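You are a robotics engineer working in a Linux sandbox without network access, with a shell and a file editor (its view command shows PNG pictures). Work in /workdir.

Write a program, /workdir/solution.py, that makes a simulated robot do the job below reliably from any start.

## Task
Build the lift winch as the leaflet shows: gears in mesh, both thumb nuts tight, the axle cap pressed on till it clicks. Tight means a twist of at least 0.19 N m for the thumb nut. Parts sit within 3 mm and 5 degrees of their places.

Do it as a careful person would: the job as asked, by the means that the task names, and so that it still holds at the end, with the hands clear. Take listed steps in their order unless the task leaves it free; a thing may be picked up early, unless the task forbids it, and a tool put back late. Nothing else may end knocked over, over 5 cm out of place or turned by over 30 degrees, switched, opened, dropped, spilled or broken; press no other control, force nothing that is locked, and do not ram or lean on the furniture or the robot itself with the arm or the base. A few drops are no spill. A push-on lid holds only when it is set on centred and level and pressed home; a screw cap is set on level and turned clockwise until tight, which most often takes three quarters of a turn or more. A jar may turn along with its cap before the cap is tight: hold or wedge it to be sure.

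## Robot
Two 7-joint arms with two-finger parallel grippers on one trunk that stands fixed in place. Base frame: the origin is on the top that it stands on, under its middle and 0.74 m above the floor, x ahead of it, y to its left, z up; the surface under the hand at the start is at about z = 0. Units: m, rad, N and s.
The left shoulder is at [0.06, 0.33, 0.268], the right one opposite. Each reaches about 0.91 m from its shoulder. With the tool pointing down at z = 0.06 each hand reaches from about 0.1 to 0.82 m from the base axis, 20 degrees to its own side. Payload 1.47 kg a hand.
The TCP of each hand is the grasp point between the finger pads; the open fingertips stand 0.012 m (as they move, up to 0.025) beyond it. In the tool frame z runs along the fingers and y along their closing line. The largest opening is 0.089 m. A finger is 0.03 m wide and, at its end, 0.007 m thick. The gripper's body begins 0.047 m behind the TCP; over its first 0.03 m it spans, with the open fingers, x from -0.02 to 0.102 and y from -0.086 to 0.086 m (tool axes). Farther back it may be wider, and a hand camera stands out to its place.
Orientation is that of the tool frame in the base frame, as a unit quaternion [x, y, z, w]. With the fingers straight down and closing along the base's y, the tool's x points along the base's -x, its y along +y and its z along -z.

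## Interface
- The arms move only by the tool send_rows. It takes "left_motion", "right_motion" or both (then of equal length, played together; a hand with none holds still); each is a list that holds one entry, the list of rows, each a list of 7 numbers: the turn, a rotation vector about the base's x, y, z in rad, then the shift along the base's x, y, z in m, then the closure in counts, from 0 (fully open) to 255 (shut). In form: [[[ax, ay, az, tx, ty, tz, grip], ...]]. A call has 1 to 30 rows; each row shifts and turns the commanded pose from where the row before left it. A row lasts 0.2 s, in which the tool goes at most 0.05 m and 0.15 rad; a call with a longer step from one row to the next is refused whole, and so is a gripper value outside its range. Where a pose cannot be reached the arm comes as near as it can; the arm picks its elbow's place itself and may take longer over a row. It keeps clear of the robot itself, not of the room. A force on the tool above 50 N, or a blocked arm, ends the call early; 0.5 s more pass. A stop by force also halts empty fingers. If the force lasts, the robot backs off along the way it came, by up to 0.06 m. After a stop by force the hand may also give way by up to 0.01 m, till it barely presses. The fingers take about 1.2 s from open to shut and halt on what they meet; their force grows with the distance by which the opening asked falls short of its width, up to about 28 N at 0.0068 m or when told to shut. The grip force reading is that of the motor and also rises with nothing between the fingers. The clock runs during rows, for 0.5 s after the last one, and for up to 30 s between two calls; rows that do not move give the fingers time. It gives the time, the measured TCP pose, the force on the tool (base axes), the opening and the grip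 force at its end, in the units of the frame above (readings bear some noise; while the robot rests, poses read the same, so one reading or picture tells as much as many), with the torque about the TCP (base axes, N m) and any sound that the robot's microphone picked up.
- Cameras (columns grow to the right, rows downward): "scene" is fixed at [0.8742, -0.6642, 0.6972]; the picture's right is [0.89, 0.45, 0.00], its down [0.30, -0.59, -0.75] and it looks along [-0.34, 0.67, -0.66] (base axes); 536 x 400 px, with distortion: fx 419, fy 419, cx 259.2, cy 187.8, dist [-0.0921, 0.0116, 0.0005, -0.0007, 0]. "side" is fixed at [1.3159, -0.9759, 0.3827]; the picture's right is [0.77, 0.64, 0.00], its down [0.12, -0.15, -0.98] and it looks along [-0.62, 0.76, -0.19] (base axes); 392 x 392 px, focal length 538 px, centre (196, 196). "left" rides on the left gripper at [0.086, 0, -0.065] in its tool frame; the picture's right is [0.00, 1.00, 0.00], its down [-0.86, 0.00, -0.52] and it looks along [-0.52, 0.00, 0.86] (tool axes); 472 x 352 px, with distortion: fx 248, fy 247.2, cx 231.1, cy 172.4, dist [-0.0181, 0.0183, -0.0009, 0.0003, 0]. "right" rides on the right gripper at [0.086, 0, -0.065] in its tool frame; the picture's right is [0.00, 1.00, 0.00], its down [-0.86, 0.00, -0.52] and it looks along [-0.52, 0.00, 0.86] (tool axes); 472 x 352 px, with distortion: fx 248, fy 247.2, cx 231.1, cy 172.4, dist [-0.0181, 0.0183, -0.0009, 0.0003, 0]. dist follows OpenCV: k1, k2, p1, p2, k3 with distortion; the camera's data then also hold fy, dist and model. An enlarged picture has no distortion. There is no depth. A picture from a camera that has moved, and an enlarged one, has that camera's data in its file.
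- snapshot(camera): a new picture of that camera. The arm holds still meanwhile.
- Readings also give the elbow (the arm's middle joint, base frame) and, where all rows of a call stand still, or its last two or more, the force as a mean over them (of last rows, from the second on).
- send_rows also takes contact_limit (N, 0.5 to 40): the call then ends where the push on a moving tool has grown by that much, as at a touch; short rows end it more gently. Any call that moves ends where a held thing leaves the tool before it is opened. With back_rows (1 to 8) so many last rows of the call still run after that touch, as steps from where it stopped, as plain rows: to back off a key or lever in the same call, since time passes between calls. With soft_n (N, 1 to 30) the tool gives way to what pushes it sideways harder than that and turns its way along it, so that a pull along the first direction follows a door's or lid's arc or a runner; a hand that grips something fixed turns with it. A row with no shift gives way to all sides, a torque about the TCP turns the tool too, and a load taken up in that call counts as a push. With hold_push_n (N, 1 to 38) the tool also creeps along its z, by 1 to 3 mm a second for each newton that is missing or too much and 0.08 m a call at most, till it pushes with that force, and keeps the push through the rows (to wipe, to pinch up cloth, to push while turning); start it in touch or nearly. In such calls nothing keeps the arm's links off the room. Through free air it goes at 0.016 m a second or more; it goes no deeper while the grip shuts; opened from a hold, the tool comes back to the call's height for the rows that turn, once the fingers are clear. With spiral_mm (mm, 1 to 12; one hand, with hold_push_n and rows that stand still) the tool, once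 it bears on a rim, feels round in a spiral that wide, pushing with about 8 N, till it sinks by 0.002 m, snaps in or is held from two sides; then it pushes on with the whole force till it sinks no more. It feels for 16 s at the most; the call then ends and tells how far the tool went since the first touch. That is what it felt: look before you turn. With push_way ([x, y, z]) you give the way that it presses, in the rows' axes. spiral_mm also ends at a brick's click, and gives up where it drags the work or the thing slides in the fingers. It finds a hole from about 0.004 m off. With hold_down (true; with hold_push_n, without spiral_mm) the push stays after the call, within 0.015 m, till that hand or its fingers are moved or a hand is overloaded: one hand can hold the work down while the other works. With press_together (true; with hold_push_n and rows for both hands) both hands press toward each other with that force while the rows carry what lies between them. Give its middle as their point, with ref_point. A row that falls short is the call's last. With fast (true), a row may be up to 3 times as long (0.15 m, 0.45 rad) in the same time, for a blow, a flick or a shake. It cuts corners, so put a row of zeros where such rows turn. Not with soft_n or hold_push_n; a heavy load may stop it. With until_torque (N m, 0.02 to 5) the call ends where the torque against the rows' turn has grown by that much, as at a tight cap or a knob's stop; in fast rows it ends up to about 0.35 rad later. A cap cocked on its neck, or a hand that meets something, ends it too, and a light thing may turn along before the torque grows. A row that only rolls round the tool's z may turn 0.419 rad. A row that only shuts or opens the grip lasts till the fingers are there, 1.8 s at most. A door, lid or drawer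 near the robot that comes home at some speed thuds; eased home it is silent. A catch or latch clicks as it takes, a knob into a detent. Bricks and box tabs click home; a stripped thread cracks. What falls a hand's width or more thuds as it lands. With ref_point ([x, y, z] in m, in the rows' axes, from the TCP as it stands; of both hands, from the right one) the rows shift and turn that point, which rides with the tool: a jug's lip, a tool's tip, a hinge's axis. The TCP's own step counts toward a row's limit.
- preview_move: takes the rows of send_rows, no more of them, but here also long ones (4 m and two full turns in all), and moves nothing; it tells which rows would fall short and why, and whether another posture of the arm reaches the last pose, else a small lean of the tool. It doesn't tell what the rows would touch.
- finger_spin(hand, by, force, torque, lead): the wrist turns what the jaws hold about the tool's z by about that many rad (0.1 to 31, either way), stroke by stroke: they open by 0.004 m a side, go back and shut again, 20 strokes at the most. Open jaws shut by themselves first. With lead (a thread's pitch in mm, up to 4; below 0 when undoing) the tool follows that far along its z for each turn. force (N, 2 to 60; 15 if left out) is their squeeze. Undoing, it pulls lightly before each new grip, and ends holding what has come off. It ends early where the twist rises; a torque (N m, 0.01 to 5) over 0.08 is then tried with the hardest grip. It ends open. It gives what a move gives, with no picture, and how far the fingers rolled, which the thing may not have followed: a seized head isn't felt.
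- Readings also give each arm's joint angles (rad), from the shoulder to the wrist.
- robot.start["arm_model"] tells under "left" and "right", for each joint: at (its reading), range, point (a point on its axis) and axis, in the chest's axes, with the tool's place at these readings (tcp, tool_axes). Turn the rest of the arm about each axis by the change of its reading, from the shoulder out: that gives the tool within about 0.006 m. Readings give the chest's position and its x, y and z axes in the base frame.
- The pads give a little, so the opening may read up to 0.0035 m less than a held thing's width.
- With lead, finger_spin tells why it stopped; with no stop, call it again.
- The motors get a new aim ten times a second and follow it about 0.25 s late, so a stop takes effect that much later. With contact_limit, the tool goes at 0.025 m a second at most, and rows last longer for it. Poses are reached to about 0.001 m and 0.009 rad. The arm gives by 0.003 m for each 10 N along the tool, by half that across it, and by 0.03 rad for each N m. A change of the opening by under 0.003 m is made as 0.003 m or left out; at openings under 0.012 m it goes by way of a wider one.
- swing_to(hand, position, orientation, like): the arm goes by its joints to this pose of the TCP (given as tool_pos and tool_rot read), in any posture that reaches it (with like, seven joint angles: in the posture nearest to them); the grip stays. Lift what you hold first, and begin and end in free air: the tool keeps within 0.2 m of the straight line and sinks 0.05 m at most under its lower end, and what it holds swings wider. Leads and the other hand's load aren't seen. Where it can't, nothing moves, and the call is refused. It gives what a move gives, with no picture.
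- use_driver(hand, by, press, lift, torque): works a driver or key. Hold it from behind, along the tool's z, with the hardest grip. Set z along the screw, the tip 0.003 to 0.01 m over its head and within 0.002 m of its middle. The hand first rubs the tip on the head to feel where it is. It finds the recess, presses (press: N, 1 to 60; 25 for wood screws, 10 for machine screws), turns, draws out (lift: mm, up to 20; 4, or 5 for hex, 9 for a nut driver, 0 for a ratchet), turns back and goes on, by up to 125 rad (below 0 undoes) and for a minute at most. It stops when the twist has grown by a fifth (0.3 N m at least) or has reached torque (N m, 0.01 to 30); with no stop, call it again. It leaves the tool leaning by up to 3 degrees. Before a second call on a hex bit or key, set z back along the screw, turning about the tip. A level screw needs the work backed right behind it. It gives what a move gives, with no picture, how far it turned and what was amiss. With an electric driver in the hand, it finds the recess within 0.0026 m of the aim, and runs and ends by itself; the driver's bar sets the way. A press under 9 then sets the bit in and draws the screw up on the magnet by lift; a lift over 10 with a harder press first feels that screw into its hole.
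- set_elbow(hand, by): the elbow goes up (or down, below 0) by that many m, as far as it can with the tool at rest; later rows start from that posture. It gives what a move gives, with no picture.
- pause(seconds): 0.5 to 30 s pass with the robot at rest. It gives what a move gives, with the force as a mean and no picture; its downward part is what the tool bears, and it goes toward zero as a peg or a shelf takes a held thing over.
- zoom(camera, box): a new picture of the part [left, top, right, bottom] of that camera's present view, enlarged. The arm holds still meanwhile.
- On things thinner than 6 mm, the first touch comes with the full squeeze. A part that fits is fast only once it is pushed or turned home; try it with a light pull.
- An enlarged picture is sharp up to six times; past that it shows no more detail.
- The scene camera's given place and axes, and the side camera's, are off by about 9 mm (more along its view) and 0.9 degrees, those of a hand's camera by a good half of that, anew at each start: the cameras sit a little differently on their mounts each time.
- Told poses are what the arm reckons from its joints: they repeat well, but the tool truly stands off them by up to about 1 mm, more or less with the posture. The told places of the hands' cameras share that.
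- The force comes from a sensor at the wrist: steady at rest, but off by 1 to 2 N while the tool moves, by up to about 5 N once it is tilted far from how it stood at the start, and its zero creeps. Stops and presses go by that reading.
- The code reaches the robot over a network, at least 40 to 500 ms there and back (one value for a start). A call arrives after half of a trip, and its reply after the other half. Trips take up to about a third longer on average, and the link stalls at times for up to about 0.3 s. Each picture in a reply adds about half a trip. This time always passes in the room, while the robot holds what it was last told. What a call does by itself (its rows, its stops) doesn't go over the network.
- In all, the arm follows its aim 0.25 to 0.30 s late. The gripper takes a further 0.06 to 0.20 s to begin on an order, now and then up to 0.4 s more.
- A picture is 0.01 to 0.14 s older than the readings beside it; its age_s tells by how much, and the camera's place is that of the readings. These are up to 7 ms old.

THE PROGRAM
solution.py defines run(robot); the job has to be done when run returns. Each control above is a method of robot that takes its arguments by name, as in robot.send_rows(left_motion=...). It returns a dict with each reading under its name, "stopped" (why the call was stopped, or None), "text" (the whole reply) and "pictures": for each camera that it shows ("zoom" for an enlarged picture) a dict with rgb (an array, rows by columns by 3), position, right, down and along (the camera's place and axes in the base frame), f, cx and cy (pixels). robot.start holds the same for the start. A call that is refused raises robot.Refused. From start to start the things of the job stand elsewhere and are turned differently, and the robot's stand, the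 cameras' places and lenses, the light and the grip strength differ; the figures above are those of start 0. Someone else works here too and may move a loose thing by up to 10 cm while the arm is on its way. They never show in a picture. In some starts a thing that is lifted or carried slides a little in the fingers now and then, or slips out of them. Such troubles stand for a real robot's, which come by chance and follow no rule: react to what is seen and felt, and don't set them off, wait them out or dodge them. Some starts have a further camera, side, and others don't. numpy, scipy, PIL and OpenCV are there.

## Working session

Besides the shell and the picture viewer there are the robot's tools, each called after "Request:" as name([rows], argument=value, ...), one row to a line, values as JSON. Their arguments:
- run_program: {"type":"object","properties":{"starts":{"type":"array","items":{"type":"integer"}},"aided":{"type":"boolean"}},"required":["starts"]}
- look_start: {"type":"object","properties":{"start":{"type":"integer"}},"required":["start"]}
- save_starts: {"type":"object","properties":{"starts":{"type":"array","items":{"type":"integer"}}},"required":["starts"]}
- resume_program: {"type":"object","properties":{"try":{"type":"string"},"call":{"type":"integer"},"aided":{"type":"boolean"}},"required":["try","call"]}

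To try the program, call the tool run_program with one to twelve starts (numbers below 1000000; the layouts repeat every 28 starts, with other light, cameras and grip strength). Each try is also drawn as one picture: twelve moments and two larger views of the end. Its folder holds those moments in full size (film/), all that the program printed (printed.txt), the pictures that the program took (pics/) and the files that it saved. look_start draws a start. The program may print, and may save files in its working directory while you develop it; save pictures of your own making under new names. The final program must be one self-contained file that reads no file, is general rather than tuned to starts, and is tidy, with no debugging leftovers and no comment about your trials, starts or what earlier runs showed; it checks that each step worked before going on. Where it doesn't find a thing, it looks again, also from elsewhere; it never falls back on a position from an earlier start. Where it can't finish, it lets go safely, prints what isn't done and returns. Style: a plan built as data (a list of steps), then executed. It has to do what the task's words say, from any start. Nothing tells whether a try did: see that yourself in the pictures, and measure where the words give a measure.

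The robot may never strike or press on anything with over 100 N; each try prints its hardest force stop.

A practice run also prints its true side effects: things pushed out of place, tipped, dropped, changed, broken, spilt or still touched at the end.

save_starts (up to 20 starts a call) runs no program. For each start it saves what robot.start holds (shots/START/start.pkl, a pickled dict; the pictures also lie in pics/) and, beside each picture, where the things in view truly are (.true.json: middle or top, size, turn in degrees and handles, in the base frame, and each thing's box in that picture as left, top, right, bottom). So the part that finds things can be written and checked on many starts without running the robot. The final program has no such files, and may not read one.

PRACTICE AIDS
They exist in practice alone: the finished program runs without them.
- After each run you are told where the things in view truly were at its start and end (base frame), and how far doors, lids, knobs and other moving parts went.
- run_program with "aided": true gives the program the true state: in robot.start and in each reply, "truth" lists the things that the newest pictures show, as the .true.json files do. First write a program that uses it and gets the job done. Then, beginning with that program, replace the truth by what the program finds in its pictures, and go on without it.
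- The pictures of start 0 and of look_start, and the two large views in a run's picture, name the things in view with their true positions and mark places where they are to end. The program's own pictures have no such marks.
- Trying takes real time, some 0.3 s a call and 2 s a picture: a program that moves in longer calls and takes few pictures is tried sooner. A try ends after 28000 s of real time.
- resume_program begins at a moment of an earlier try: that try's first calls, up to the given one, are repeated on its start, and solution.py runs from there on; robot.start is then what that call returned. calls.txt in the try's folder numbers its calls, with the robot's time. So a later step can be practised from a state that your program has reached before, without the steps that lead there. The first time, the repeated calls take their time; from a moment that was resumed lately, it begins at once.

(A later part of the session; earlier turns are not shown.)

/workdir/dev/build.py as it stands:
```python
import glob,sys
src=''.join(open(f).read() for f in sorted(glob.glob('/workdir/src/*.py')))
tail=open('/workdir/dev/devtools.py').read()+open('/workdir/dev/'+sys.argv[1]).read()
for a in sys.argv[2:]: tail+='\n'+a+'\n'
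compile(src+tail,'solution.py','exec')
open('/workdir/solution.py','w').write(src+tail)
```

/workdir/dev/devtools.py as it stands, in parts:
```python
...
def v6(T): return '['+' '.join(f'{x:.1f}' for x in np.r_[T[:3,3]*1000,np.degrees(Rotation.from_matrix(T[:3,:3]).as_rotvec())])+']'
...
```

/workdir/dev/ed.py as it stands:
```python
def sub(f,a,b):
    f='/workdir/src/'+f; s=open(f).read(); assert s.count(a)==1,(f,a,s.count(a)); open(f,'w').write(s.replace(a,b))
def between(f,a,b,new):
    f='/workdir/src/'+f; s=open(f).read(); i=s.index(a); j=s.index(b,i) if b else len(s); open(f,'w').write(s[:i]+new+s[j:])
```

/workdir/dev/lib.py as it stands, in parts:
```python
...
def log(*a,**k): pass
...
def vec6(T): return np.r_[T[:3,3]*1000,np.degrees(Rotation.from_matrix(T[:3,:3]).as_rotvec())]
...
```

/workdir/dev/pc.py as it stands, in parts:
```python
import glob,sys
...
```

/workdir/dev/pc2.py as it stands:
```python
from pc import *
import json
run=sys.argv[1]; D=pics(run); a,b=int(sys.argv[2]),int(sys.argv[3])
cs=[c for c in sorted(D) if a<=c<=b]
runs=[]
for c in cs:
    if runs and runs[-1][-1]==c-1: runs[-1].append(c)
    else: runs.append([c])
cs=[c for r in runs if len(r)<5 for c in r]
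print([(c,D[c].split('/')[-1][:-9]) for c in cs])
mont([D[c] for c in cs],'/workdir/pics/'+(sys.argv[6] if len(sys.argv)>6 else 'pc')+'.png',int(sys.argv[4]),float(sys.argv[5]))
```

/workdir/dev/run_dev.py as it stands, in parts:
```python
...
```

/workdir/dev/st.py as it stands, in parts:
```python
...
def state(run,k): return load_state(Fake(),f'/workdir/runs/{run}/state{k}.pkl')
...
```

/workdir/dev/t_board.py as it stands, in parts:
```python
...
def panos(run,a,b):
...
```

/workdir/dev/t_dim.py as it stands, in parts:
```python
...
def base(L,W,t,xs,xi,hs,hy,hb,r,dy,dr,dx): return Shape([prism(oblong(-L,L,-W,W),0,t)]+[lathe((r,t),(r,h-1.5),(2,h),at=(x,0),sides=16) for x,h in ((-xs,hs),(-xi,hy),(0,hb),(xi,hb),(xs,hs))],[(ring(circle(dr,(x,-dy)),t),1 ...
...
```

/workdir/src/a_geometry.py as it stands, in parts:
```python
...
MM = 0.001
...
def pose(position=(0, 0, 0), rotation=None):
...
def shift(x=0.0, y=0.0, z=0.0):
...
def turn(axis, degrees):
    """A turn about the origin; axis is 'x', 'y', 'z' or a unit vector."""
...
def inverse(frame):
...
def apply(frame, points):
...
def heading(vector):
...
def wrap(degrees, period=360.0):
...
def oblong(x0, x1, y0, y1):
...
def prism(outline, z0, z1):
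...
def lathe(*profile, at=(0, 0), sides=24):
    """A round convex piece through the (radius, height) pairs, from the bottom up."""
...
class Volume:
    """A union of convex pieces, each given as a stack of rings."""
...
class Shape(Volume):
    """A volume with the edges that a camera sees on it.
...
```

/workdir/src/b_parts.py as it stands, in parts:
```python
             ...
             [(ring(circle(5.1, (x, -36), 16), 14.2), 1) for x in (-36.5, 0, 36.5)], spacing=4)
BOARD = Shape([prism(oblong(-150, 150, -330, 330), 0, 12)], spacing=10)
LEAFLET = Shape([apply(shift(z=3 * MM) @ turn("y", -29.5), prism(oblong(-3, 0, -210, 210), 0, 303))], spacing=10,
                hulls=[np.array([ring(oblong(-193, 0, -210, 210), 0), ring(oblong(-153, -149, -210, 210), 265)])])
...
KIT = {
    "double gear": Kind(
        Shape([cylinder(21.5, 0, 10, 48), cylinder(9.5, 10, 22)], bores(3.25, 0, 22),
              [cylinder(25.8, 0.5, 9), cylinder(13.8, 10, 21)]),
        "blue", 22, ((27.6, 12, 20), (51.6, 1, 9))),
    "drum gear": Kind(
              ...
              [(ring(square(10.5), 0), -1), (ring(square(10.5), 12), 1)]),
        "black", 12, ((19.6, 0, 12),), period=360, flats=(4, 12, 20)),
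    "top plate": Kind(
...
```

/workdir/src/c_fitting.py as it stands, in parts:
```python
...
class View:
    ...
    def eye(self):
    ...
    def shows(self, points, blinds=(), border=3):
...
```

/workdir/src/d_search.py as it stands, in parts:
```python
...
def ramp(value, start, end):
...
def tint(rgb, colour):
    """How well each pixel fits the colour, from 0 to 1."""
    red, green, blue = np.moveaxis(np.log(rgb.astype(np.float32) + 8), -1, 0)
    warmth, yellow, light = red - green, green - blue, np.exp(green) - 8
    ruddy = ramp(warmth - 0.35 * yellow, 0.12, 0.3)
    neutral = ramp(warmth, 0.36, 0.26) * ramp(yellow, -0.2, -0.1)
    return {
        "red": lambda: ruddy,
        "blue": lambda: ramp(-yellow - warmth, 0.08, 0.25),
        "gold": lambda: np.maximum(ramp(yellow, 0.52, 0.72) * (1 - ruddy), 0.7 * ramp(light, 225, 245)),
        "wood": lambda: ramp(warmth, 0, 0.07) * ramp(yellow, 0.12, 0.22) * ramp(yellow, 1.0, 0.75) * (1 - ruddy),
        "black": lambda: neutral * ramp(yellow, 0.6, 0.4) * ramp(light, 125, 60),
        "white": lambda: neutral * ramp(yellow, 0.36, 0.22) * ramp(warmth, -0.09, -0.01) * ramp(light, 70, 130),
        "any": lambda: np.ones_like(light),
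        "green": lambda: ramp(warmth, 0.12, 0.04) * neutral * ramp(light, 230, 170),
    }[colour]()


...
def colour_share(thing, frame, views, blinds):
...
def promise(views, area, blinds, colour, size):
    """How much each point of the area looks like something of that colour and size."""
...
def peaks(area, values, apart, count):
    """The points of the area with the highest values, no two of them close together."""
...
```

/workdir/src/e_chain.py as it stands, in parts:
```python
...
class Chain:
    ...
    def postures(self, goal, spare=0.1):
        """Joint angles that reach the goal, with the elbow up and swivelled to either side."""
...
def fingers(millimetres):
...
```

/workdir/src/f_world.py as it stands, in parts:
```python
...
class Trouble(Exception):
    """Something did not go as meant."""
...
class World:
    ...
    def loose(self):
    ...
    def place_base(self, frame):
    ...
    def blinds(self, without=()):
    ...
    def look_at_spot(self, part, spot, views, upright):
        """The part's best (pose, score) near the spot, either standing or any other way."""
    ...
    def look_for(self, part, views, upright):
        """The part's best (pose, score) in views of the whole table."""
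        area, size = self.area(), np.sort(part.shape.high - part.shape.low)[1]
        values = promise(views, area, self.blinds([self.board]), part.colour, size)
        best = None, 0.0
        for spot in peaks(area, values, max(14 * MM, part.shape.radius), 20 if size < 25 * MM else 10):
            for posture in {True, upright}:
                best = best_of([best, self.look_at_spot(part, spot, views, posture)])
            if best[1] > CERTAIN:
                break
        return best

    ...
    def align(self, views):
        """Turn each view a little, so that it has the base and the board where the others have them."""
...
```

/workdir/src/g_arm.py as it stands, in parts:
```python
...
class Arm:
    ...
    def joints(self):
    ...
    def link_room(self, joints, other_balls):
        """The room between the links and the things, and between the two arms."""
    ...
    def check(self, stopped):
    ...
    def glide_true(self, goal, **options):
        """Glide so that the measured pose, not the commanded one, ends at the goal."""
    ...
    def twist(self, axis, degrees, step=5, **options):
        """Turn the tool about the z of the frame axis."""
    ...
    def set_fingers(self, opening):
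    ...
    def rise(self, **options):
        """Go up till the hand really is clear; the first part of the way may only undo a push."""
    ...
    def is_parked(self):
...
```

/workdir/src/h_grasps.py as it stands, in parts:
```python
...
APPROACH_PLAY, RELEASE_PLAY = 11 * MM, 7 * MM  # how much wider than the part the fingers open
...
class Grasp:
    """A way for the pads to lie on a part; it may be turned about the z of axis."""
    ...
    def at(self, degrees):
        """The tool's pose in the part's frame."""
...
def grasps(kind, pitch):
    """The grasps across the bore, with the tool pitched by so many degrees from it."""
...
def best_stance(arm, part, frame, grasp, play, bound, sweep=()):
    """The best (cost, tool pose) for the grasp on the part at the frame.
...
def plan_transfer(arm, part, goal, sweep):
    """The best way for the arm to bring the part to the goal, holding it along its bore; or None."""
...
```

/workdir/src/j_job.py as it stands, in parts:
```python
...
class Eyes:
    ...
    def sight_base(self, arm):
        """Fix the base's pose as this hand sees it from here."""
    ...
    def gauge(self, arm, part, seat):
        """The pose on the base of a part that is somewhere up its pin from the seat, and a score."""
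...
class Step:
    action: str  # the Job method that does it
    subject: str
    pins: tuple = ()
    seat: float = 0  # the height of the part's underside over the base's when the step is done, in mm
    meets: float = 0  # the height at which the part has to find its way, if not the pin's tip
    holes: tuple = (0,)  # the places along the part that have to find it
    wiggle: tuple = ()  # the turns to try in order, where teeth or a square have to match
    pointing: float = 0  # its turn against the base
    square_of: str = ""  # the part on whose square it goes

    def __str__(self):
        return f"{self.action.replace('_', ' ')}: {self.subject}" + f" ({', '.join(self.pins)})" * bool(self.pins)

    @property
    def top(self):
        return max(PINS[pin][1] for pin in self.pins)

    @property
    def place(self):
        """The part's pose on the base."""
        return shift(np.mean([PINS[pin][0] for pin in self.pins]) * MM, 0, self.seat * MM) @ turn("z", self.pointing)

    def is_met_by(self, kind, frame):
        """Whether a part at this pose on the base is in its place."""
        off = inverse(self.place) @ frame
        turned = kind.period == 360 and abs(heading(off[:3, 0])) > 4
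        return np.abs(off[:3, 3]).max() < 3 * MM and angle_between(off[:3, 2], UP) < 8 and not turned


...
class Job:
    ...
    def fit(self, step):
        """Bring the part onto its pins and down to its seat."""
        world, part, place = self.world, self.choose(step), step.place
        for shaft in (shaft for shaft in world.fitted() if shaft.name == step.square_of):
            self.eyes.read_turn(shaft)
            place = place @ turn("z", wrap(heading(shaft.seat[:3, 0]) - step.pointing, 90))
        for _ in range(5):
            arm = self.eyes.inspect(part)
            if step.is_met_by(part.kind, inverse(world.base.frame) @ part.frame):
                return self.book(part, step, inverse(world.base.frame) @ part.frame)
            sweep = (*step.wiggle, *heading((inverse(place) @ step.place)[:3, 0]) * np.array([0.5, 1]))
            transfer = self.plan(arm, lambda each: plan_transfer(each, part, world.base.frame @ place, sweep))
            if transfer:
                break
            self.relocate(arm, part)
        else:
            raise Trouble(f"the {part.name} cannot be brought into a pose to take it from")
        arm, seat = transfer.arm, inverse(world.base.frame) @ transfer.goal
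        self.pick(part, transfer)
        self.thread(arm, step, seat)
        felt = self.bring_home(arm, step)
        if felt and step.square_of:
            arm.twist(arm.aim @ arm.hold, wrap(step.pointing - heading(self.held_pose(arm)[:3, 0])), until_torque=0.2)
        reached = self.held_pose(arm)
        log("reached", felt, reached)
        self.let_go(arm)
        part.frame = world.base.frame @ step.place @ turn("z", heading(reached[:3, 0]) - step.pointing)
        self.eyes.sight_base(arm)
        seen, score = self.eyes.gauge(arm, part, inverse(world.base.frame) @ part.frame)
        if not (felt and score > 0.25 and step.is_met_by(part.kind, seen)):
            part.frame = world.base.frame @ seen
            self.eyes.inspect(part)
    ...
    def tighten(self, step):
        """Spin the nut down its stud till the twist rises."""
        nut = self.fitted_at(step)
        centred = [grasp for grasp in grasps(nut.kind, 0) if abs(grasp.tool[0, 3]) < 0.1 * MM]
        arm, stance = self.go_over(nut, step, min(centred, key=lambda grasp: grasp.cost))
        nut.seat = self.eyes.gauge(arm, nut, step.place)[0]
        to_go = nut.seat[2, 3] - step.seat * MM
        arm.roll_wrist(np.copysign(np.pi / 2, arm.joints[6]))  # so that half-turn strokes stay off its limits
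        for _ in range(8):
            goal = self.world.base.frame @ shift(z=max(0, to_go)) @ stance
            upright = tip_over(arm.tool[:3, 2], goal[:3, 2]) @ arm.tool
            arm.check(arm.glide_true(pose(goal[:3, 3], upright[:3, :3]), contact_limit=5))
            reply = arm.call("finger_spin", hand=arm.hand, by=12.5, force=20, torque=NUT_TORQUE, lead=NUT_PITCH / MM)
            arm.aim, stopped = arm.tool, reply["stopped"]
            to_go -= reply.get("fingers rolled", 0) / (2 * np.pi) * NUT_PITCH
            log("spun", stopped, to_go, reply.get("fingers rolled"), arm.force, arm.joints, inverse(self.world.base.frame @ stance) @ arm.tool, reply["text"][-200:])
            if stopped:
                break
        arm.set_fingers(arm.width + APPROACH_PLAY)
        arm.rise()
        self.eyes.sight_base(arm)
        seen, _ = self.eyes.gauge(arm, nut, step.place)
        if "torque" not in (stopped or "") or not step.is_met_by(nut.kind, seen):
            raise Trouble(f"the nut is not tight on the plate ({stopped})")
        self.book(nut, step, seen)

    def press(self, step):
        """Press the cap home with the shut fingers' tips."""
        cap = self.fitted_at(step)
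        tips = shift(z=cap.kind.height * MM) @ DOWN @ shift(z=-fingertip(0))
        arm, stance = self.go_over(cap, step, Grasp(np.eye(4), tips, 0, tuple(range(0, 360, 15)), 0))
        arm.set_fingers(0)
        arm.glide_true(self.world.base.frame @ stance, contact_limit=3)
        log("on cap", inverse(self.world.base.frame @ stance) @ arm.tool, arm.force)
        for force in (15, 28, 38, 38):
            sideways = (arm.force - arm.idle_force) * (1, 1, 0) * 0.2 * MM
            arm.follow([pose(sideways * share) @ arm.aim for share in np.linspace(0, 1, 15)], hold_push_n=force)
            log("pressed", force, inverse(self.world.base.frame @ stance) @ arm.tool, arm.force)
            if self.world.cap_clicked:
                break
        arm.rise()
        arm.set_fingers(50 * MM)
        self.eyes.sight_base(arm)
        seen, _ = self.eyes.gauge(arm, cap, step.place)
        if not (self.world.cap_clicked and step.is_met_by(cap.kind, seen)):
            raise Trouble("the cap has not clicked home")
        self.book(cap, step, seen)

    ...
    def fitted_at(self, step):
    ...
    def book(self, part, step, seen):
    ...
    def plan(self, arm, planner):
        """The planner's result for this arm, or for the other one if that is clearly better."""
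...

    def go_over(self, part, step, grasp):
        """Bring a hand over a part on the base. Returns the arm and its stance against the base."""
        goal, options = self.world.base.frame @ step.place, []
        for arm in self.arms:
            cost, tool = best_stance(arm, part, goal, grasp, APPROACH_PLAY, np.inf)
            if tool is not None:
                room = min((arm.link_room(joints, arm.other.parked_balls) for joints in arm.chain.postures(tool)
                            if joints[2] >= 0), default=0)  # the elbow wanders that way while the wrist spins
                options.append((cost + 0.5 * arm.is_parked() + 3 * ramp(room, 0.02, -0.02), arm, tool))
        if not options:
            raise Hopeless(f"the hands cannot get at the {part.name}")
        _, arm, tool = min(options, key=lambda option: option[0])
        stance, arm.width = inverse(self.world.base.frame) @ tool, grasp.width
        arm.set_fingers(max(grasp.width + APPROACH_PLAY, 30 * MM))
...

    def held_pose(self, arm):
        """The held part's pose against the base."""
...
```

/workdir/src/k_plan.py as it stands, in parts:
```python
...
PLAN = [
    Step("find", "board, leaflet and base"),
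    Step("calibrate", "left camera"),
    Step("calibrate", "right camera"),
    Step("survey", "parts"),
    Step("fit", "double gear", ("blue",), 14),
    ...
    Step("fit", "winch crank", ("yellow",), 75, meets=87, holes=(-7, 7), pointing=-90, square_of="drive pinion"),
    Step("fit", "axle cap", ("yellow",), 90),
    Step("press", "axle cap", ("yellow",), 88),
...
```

View /workdir/pics/pc.png

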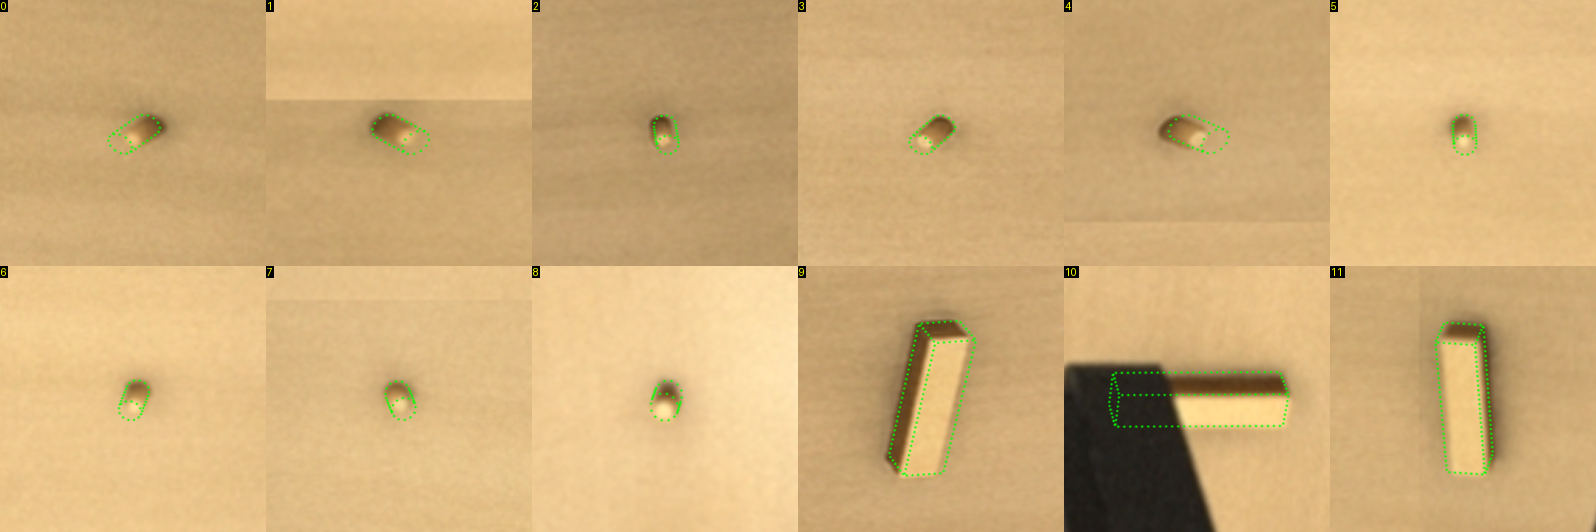

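```bash
cd /workdir/dev && export OMP_NUM_THREADS=1 OPENBLAS_NUM_THREADS=1 && cat > tmp.py <<'EOF'
from ed import *
sub('b_parts.py','''BOARD = Shape([prism(oblong(-150, 150, -330, 330), 0, 12)], spacing=10)
''','''RESTS = [prism(oblong(54, 96, y - 5, y + 5), 12, 21) for y in (-65, 65)]  # the top plate comes on these
PEGS = [lathe((2.6, 12), (2.6, 21), at=at, sides=8) for at in ((0, -170), (-90, 160), (-90, 223), (-90, 286))]
BOARD = Shape([prism(oblong(-150, 150, -330, 330), 0, 12)], hulls=RESTS + PEGS, spacing=10)
''')
sub('j_job.py','''        turned = kind.period == 360 and abs(heading(off[:3, 0])) > 4
''','''        turned = kind.period == 360 and not self.square_of and abs(heading(off[:3, 0])) > 3
''')
sub('j_job.py','''    square_of: str = ""  # the part on whose square it goes
''','''    square_of: str = ""  # the part on whose square it goes, whichever way that is turned
''')
sub('j_job.py','''            sweep = (*step.wiggle, *heading((inverse(place) @ step.place)[:3, 0]) * np.array([0.5, 1]))
            transfer = self.plan(arm, lambda each: plan_transfer(each, part, world.base.frame @ place, sweep))
''','''            transfer = self.plan(arm, lambda each: plan_transfer(each, part, world.base.frame @ place, step.wiggle))
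''')
sub('j_job.py','''        if felt and step.square_of:
            arm.twist(arm.aim @ arm.hold, wrap(step.pointing - heading(self.held_pose(arm)[:3, 0])), until_torque=0.2)
''','')
sub('j_job.py','''        arm, stance = self.go_over(nut, step, min(centred, key=lambda grasp: grasp.cost))
''','''        arm, stance = self.go_over(nut, step.place, [min(centred, key=lambda grasp: grasp.cost)])
''')
sub('j_job.py','''        arm, stance = self.go_over(cap, step, Grasp(np.eye(4), tips, 0, tuple(range(0, 360, 15)), 0))
''','''        arm, stance = self.go_over(cap, step.place, [Grasp(np.eye(4), tips, 0, tuple(range(0, 360, 15)), 0)])
''')
sub('j_job.py','''    def press(self, step):
''','''    def point(self, step):
        """Wind the crank round till it points the way that the leaflet shows."""
        crank = self.fitted_at(step)
        degrees = wrap(step.pointing - heading(crank.seat[:3, 0]))
        if abs(degrees) < 2:
            return
        arm, stance = self.go_over(crank, crank.seat, grasps(crank.kind, 0), (degrees / 2, degrees))
        arm.check(arm.glide_true(self.world.base.frame @ stance, contact_limit=4))
        arm.set_fingers(0)
        stopped = arm.twist(self.world.base.frame @ step.place, degrees, until_torque=0.3)
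        felt = inverse(self.world.base.frame) @ arm.tool @ inverse(stance) @ crank.seat
        log("wound", degrees, stopped, felt, arm.opening, arm.force)
        arm.set_fingers(arm.width + RELEASE_PLAY)
        arm.rise()
        self.book(crank, step, felt)
        self.eyes.sight_base(arm)
        seen, _ = self.eyes.gauge(arm, crank, crank.seat)
        self.book(crank, step, seen)
        if not step.is_met_by(crank.kind, seen):
            raise Trouble(f"the crank has not come round ({stopped})")

    def press(self, step):
''')
between('j_job.py','''    def go_over(self, part, step, grasp):''','''        if not options:''','''    def go_over(self, part, seat, choices, sweep=()):
        """Bring a hand over a part on the base, for one of the grasps. Returns the arm and its stance on the base."""
        goal, options = self.world.base.frame @ seat, []
        for arm, grasp in itertools.product(self.arms, choices):
            cost, tool = best_stance(arm, part, goal, grasp, APPROACH_PLAY, np.inf, sweep)
            if tool is not None:
                room = min((arm.link_room(joints, arm.other.parked_balls) for joints in arm.chain.postures(tool)
                            if joints[2] >= 0), default=0)  # the elbow wanders that way while the wrist spins
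                cost += grasp.cost + 0.5 * arm.is_parked() + 3 * ramp(room, 0.02, -0.02)
                options.append((cost, arm, grasp, tool))
''')
sub('j_job.py','''        _, arm, tool = min(options, key=lambda option: option[0])
''','''        _, arm, grasp, tool = min(options, key=lambda option: option[0])
''')
sub('k_plan.py','''    Step("fit", "axle cap"''','''    Step("point", "winch crank", ("yellow",), 75, pointing=-90),
    Step("fit", "axle cap"''')
EOF
python tmp.py; cat > tmp.py <<'EOF'
from st import *
job=state('036_start5',17); w=job.world
print(len(grasps(KIT['winch crank'],0)))
step=PLAN[18]; crank=[p for p in w.parts if p.name=='winch crank'][0]
for run in ('036_start5','036_start1','036_start4','035_start3','035_start9','034_start7'):
    job=state(run,17); w=job.world; crank=[p for p in w.parts if p.name=='winch crank'][0]
    for d in (-45,-30,30,45):
        crank.seat=step.place@turn('z',-d); w.place_base(w.base.frame); t=time.time(); o=[]
        for arm,g in itertools.product(job.arms,grasps(crank.kind,0)):
            c,tool=best_stance(arm,crank,crank.frame,g,APPROACH_PLAY,np.inf,(d/2,d))
            if tool is not None: o.append((c+g.cost,arm.hand,v6(g.at(0))))
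        print(run,d,len(o),min(o,default=None),round(time.time()-t,1))
EOF
python tmp.py
```

```text
42
036_start5 -45 63 (np.float64(1.1243209863663743), 'left', '[4.0 -0.0 26.5 -180.0 0.0 0.0]') 1.3
036_start5 -30 63 (np.float64(1.1181422628809456), 'left', '[4.0 -0.0 26.5 -180.0 0.0 0.0]') 1.4
036_start5 30 63 (np.float64(1.1183517260222278), 'left', '[4.0 0.0 26.5 0.0 180.0 0.0]') 1.3
036_start5 45 42 (np.float64(1.1245628535683534), 'left', '[4.0 0.0 26.5 0.0 180.0 0.0]') 1.0
036_start1 -45 63 (np.float64(1.1187530420686573), 'left', '[4.0 0.0 26.5 0.0 180.0 0.0]') 1.4
036_start1 -30 63 (np.float64(1.1187539171407432), 'left', '[4.0 0.0 26.5 0.0 180.0 0.0]') 1.2
036_start1 30 63 (np.float64(1.118752610732528), 'left', '[4.0 -0.0 26.5 -180.0 0.0 0.0]') 1.2
036_start1 45 42 (np.float64(1.1187515335584033), 'left', '[4.0 -0.0 26.5 -180.0 0.0 0.0]') 1.0
036_start4 -45 63 (np.float64(1.1099292909148977), 'left', '[4.0 -0.0 26.5 -180.0 0.0 0.0]') 1.3
036_start4 -30 63 (np.float64(1.10992776852171), 'left', '[4.0 -0.0 26.5 -180.0 0.0 0.0]') 1.3
036_start4 30 63 (np.float64(1.1099035840483475), 'left', '[4.0 0.0 26.5 0.0 180.0 0.0]') 1.2
036_start4 45 42 (np.float64(1.1099013650904768), 'left', '[4.0 0.0 26.5 0.0 180.0 0.0]') 0.9
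035_start3 -45 63 (np.float64(1.122805743270144), 'left', '[4.0 0.0 26.5 0.0 180.0 0.0]') 1.3
035_start3 -30 63 (np.float64(1.122805325076719), 'left', '[4.0 -0.0 26.5 -180.0 0.0 0.0]') 1.2
035_start3 30 63 (np.float64(1.122793425917914), 'left', '[4.0 -0.0 26.5 -180.0 0.0 0.0]') 1.2
035_start3 45 42 (np.float64(1.1227920033050678), 'left', '[4.0 -0.0 26.5 -180.0 0.0 0.0]') 1.0
035_start9 -45 49 (np.float64(1.1206301901118687), 'left', '[4.0 0.0 26.5 0.0 180.0 0.0]') 1.3
035_start9 -30 49 (np.float64(1.120628760364101), 'left', '[4.0 0.0 26.5 0.0 180.0 0.0]') 1.3
035_start9 30 63 (np.float64(1.1206370919997986), 'left', '[4.0 0.0 26.5 0.0 180.0 0.0]') 1.3
035_start9 45 42 (np.float64(1.120639810656102), 'left', '[4.0 0.0 26.5 0.0 180.0 0.0]') 1.0
034_start7 -45 63 (np.float64(1.120349827942543), 'left', '[4.0 -0.0 26.5 -180.0 0.0 0.0]') 1.3
034_start7 -30 63 (np.float64(1.109937823978369), 'left', '[4.0 -0.0 26.5 -180.0 0.0 0.0]') 1.3
034_start7 30 63 (np.float64(1.1099243606340092), 'left', '[4.0 -0.0 26.5 -180.0 0.0 0.0]') 1.3
034_start7 45 42 (np.float64(1.1203342818114996), 'left', '[4.0 -0.0 26.5 -180.0 0.0 0.0]') 1.0
```

```bash
cd /workdir/dev && export OMP_NUM_THREADS=1 OPENBLAS_NUM_THREADS=1 && python pc2.py 037_start17 714 935 6 0.6 pc2; cat > t_cr.py <<'EOF'
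from t_board import *
F=shift(.525,-.07)
w=World(); w.board.frame=F; w.base.frame=shift(.465,-.07,.012)@turn('z',90); w.leaflet.frame=shift(.22,-.056)@turn('z',-3)@shift(.0965)
crank=[p for p in w.parts if p.name=='winch crank'][0]
for st in PLAN[4:]:
    if st.action in('fit','tighten') and st.subject not in('winch crank','axle cap') and st.seat!=79.6:
        p=[p for p in w.loose() if p.name==st.subject][0]; p.seat=st.place
w.place_base(w.base.frame)
import time
for a,b in ((743,789),(803,847),(803,921)):
    V=panos('037_start17',a,b)
    for v in V:
        v.blinds=[(Volume(fingers(30)),v.told@inverse(pose((.086,0,-.065),np.array([[0,1,0],[-.86,0,-.52],[-.52,0,.86]]).T)))]
        fit(BOARD,F,[v],(12,8,5,3,1.5,.8),leeway=(.001,.001),camera=v.camera)
    spot=apply(F,(-.122,-.258,0))*(1,1,0)
    area=w.area(); size=np.sort(crank.shape.high-crank.shape.low)[1]
    vals=promise(V,area,w.blinds([w.board]),crank.colour,size); P=peaks(area,vals,max(14*MM,crank.shape.radius),20)
    print(len(V),'rank',[i for i,p in enumerate(P) if np.linalg.norm(p-spot)<.03],size)
    for up in (True,False):
        f,s=w.look_at_spot(crank,spot,V,up); print('  spot',up,round(s,3),f is not None and (vec6(f).round(),colour_share(crank,f,V,[])))
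        f,s=w.look_for(crank,V,up); print('  all',up,round(s,3),vec6(f).round())
EOF
python t_cr.py
```

```text
[(716, '769'), (725, '778'), (728, '781'), (730, '783'), (732, '786'), (736, '790'), (791, '846'), (793, '848'), (795, '850'), (797, '852'), (799, '854'), (801, '856'), (922, '978'), (924, '980'), (926, '982'), (928, '985'), (932, '989')]
6 rank [9, 18] 0.034
  spot True 0.282 (array([ 407., -335.,   12.,    1.,   -0.,   61.]), np.float32(0.3163175))
  all True 0.282 [ 407. -335.   12.    1.   -0.   61.]
  spot False 0.163 (array([ 404., -335.,   15.,   22.,   18.,   57.]), np.float32(0.40623736))
  all False 0.282 [ 407. -335.   12.    1.   -0.   61.]
6 rank [10] 0.034
  spot True 0.297 (array([ 407., -335.,   12.,    1.,   -1.,   61.]), np.float32(0.3298702))
  all True 0.199 [469. -46.  27.  -0.   4. 117.]
  spot False 0.154 (array([ 407., -334.,   13.,   14.,  -18.,   54.]), np.float32(0.38147703))
  all False 0.219 [ 469.  -10.   37. -122.  -94.  -30.]
16 rank [10, 17] 0.034
  spot True 0.346 (array([ 407., -335.,   12.,    0.,   -0.,   61.]), np.float32(0.3671151))
  all True 0.178 [ 458. -127.   28.    7.   -7.  -90.]
  spot False 0.164 (array([ 420., -310.,   28.,   76., -131.,   18.]), np.float32(0.46261206))
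  all False 0.386 [447.  -8.  37.  61.  62.  73.]
```

View /workdir/pics/pc2.png

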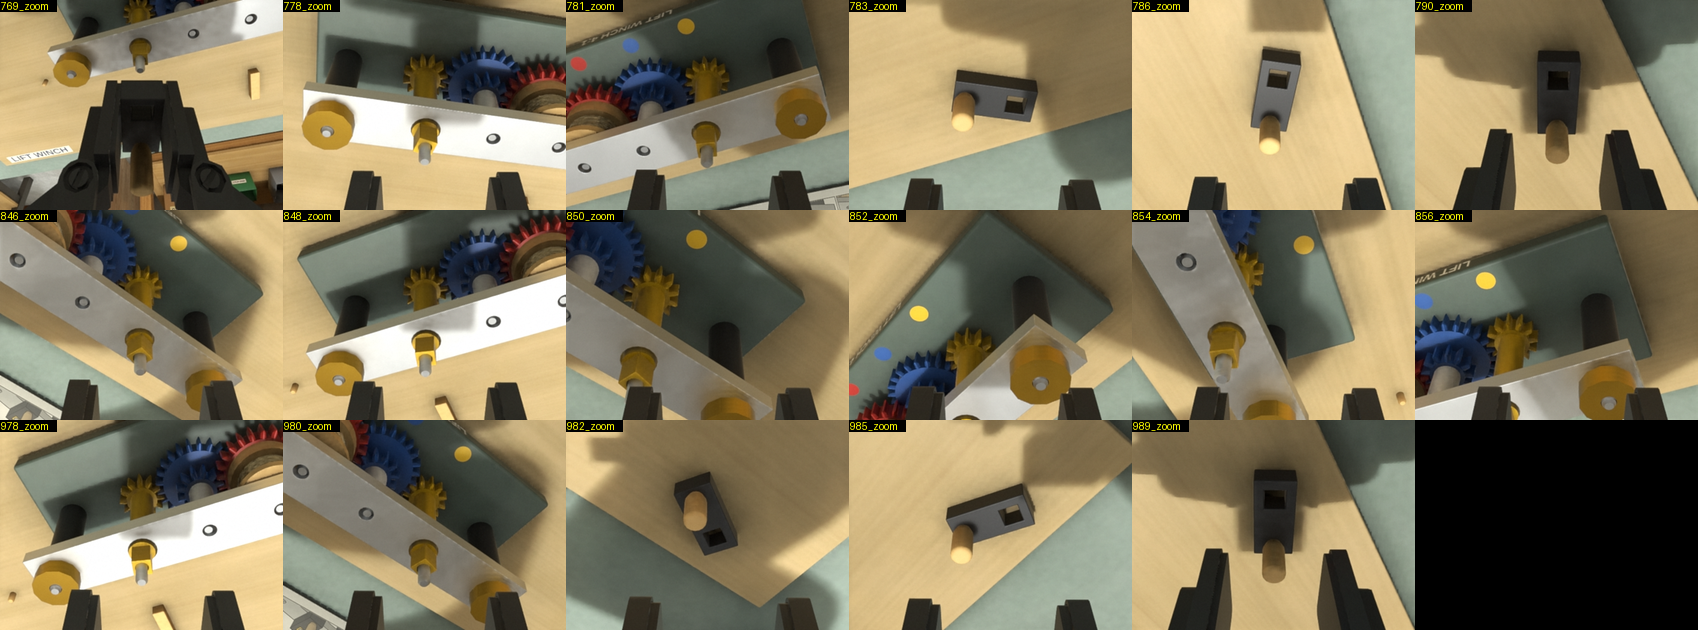

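```bash
cd /workdir/dev && export OMP_NUM_THREADS=1 OPENBLAS_NUM_THREADS=1 && cat > tmp.py <<'EOF'
from ed import *
sub('d_search.py','''    return {
        "red"''','''    black = neutral * ramp(yellow, 0.6, 0.4) * ramp(light, 125, 60)
    grey = neutral * ramp(yellow, 0.36, 0.22) * ramp(warmth, -0.09, -0.01)
    return {
        "red"''')
sub('d_search.py','''        "black": lambda: neutral * ramp(yellow, 0.6, 0.4) * ramp(light, 125, 60),
        "white": lambda: neutral * ramp(yellow, 0.36, 0.22) * ramp(warmth, -0.09, -0.01) * ramp(light, 70, 130),
''','''        "black": lambda: black,
        "shiny black": lambda: np.maximum(black, grey * ramp(light, 170, 120)),
        "white": lambda: grey * ramp(light, 70, 130),
''')
sub('f_world.py','20 if size < 25 * MM else 10)','20)')
EOF
python tmp.py; cat t_search.py | head -40; cat > t_cr.py <<'EOF'
from t_board import *
import time
def case(run,a,b,F,base,leaf,at):
    w=World(); w.board.frame=F; w.base.frame=base; w.leaflet.frame=leaf@shift(.0965)
    crank=[p for p in w.parts if p.name=='winch crank'][0]
    for st in PLAN[4:]:
        if st.action in('fit','tighten') and st.subject not in('winch crank','axle cap') and st.seat!=79.6:
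            p=[p for p in w.loose() if p.name==st.subject][0]; p.seat=st.place
    w.place_base(w.base.frame)
    V=panos(run,a,b)
    for v in V:
        v.blinds=[(Volume(fingers(30)),v.told@inverse(pose((.086,0,-.065),np.array([[0,1,0],[-.86,0,-.52],[-.52,0,.86]]).T)))]
        fit(BOARD,F,[v],(12,8,5,3,1.5,.8),leeway=(.001,.001),camera=v.camera)
    w.align(V)
    spot=apply(F,at)*(1,1,0)
    for colour in ('black','shiny black'):
        crank.colour=colour
        area=w.area(); size=np.sort(crank.shape.high-crank.shape.low)[1]
        vals=promise(V,area,w.blinds([w.board]),crank.colour,size); P=peaks(area,vals,max(14*MM,crank.shape.radius),20)
        t=time.time(); R=[(np.linalg.norm(p-spot)<.05,max(w.look_at_spot(crank,p,V,up)[1] for up in(True,False))) for p in P]
        print(run,len(V),colour,'rank',[i for i,p in enumerate(P) if np.linalg.norm(p-spot)<.03],'true',round(max([s for k,s in R if k],default=0),2),'false',round(max(s for k,s in R if not k),2),round(time.time()-t),flush=True)
B=lambda x,y,a: shift(x,y,.012)@turn('z',a)
for a,b in ((743,789),(803,847),(803,921)): case('037_start17',a,b,shift(.525,-.07),B(.465,-.07,90),shift(.22,-.056)@turn('z',-3),(-.122,-.258,0))
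case('037_start14',560,612,shift(.545,-.072),B(.437,-.163,96),shift(.236,-.074),(.108,-.043,0))
EOF
python t_cr.py
```

```text
from lib import *
exec(open('devtools.py').read())
import time,sys
ORDER=['top plate','double gear','drum gear','drive pinion','thumb nut','brass collar','axle cap','black pillar','winch crank','white spacer','string drum']
for n in map(int,sys.argv[1:]) if len(sys.argv)>1 else SETS:
    cams,pan,cal=load(n)
    class J: world=World()
    seed_truth(J,TT[n]); w=J.world
    w.base.frame,_=fit(BASE,w.base.frame,cal['right'],(6,3,1.5,.7))
    T={p:p.middle for p in w.parts}
    for p in w.parts: p.frame=None
    t0=time.time(); msg=''
    order=sorted(w.parts,key=lambda p:ORDER.index(p.name))
    def err(p,f): return min(np.linalg.norm(apply(f,p.shape.middle)-T[q]) for q in T if q.name==p.name)*1e3 if f is not None else 999
    seen=[]; _l=World.look_at_spot
    def las(s,*a): r=_l(s,*a); seen.append(r); return r
    w.look_at_spot=lambda *a: las(w,*a)
    for upright,thr in ((True,SURE),(False,.15)):
        for p in order:
            if p.frame is not None: continue
            t1=time.time(); seen.clear()
            f,s=w.look_for(p,pan,upright)
            false=max([r[1] for r in seen if err(p,r[0])>12],default=0)
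            if s>thr: p.frame=f
            msg+=f"{'' if upright else '*'}{p.name.split()[-1][:4]} {s*100:.0f}"+(f'/{false*100:.0f}' if false>.15 else '')+(f' e{err(p,f):.0f}' if err(p,f)>3 else '')+(f' t{angle_between(f[:3,2],UP):.0f}' if f is not None and angle_between(f[:3,2],UP)>5 else '')+(f' {time.time()-t1:.0f}s' if time.time()-t1>8 else '')+'; '
    print(n,f'{time.time()-t0:.0f}s',msg,flush=True)
    pickle.dump([(p.name,p.frame) for p in w.parts],open(f'/tmp/found{n}.pkl','wb'))
037_start17 6 black rank [10, 19] true 0.3 false 0.28 54
037_start17 6 shiny black rank [2, 7] true 0.49 false 0.28 56
037_start17 6 black rank [10] true 0.3 false 0.24 57
037_start17 6 shiny black rank [3, 16] true 0.47 false 0.22 62
037_start17 16 black rank [10, 17] true 0.35 false 0.39 53
037_start17 16 shiny black rank [1, 10] true 0.48 false 0.33 49
037_start14 6 black rank [3, 15] true 0.29 false 0.26 56
037_start14 6 shiny black rank [2, 17] true 0.39 false 0.32 76
```

```bash
cd /workdir/dev && export OMP_NUM_THREADS=1 OPENBLAS_NUM_THREADS=1 && grep -n '"black", 12' ../src/b_parts.py; python - <<'EOF'
from ed import *
try: sub('b_parts.py','"black", 12, ((19.6','"shiny black", 12, ((19.6')
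except AssertionError as e: print(e)
EOF
grep -n 'shiny' ../src/*.py | cut -c1-160
sed -i "s/^ORDER=.*/ORDER=list(KIT)/" t_search.py
(timeout 560 python t_search.py 0 2 3 4 5 6 > /tmp/s1.txt 2>&1 &  timeout 560 python t_search.py 8 9 10 11 12 13 > /tmp/s2.txt 2>&1; wait); cat /tmp/s1.txt /tmp/s2.txt
```

```text
96:        "black", 12, ((19.6, 0, 12),), period=360, flats=(4, 12, 20)),
../src/b_parts.py:96:        "shiny black", 12, ((19.6, 0, 12),), period=360, flats=(4, 12, 20)),
../src/d_search.py:28:        "shiny black": lambda: np.maximum(black, grey * ramp(light, 170, 120)),
0 13s gear 39; gear 42; pini 43; drum 45; cran 50; plat 49; pill 57; pill 52; nut 62; nut 45/20; spac 52/16; coll 49; cap 47; 
2 16s gear 52; gear 49; pini 42; drum 26 e5 t6; cran 61/16; plat 54; pill 55; pill 21/21 e377; nut 49/16; nut 44/16; spac 45/16; coll 36; cap 47; *drum 60 t23; *pill 51 t90; 
3 12s gear 39; gear 37 t12; pini 43; drum 60; cran 48; plat 60; pill 55; pill 56; nut 52; nut 56; spac 49; coll 40 t7; cap 48; 
4 22s gear 38; gear 43; pini 37; drum 56; cran 42/21; plat 54/31; pill 69; pill 63; nut 59; nut 20/20 e359 t7; spac 47/18; coll 47/16; cap 37; *nut 28/15 t44; 
5 26s gear 35; gear 44; pini 40; drum 48; cran 41/25; plat 56; pill 62; pill 52; nut 54/18; nut 45/18; spac 46/18; coll 44; cap 56; *gear 35/15 8s; 
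6 124s gear 28; gear 36; pini 20 e5; drum 37; cran 34/26; plat 64; pill 41/16; pill 16/16 e466; nut 46/16; nut 45/16; spac 61; coll 44/17; cap 31/22; *gear 28 8s; *gear 36 17s; *pini 37/16 e3 t58 35s; *cran 34/26 32s; *pill 38/22 t91 10s; *cap 36/17 t8; 
8 16s gear 38; gear 37; pini 44; drum 43; cran 43; plat 64/15; pill 55; pill 65; nut 53/22; nut 58/22; spac 50/18; coll 51; cap 50; 
9 155s gear 26; gear 19 e8; pini 28 e3; drum 35 e6; cran 35/16 e5; plat 41; pill 50; pill 36/22; nut 26; nut 26; spac 54/17; coll 20/17 t8; cap 29/17; *gear 31/31 e291 t51 8s; *gear 30/15 t15 17s; *pini 28/16 e3 39s; *drum 35/15 e6 13s; *cran 35/21 e5 38s; *nut 43/16 t52; *nut 28 e5 t7; *coll 24/17 e4 t90; *cap 31/19 t16; 
10 14s gear 43; gear 53; pini 53; drum 57; cran 57; plat 55; pill 59; pill 55; nut 50; nut 38/21; spac 18/18 e643 t8; coll 51; cap 45; *spac 42/26 t90; 
11 58s gear 41/17; gear 42; pini 41; drum 56; cran 18 e9 t8; plat 58; pill 56/16; pill 55/16; nut 50; nut 41/23; spac 50; coll 63; cap 35; *cran 36/20 t26 38s; *cap 35/16; 
12 93s gear 30; gear 42; pini 40; drum 43; cran 15 e9 t5; plat 47; pill 75; pill 34; nut 47/21; nut 39/21; spac 61/17; coll 47 e3; cap 36; *gear 30 10s; *cran 41/30 t22 48s; *pill 34/29 12s; 
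13 61s gear 37; gear 58; pini 39; drum 50; cran 35/17; plat 49; pill 46; pill 11 e469; nut 47/22; nut 41/22 t6; spac 39/17; coll 36; cap 29; *cran 35/26 37s; *pill 50 t89; *coll 36 t19; *cap 36/19; 
```

```bash
cd /workdir && python dev/build.py run_dev.py
```

```text
(no output)
```

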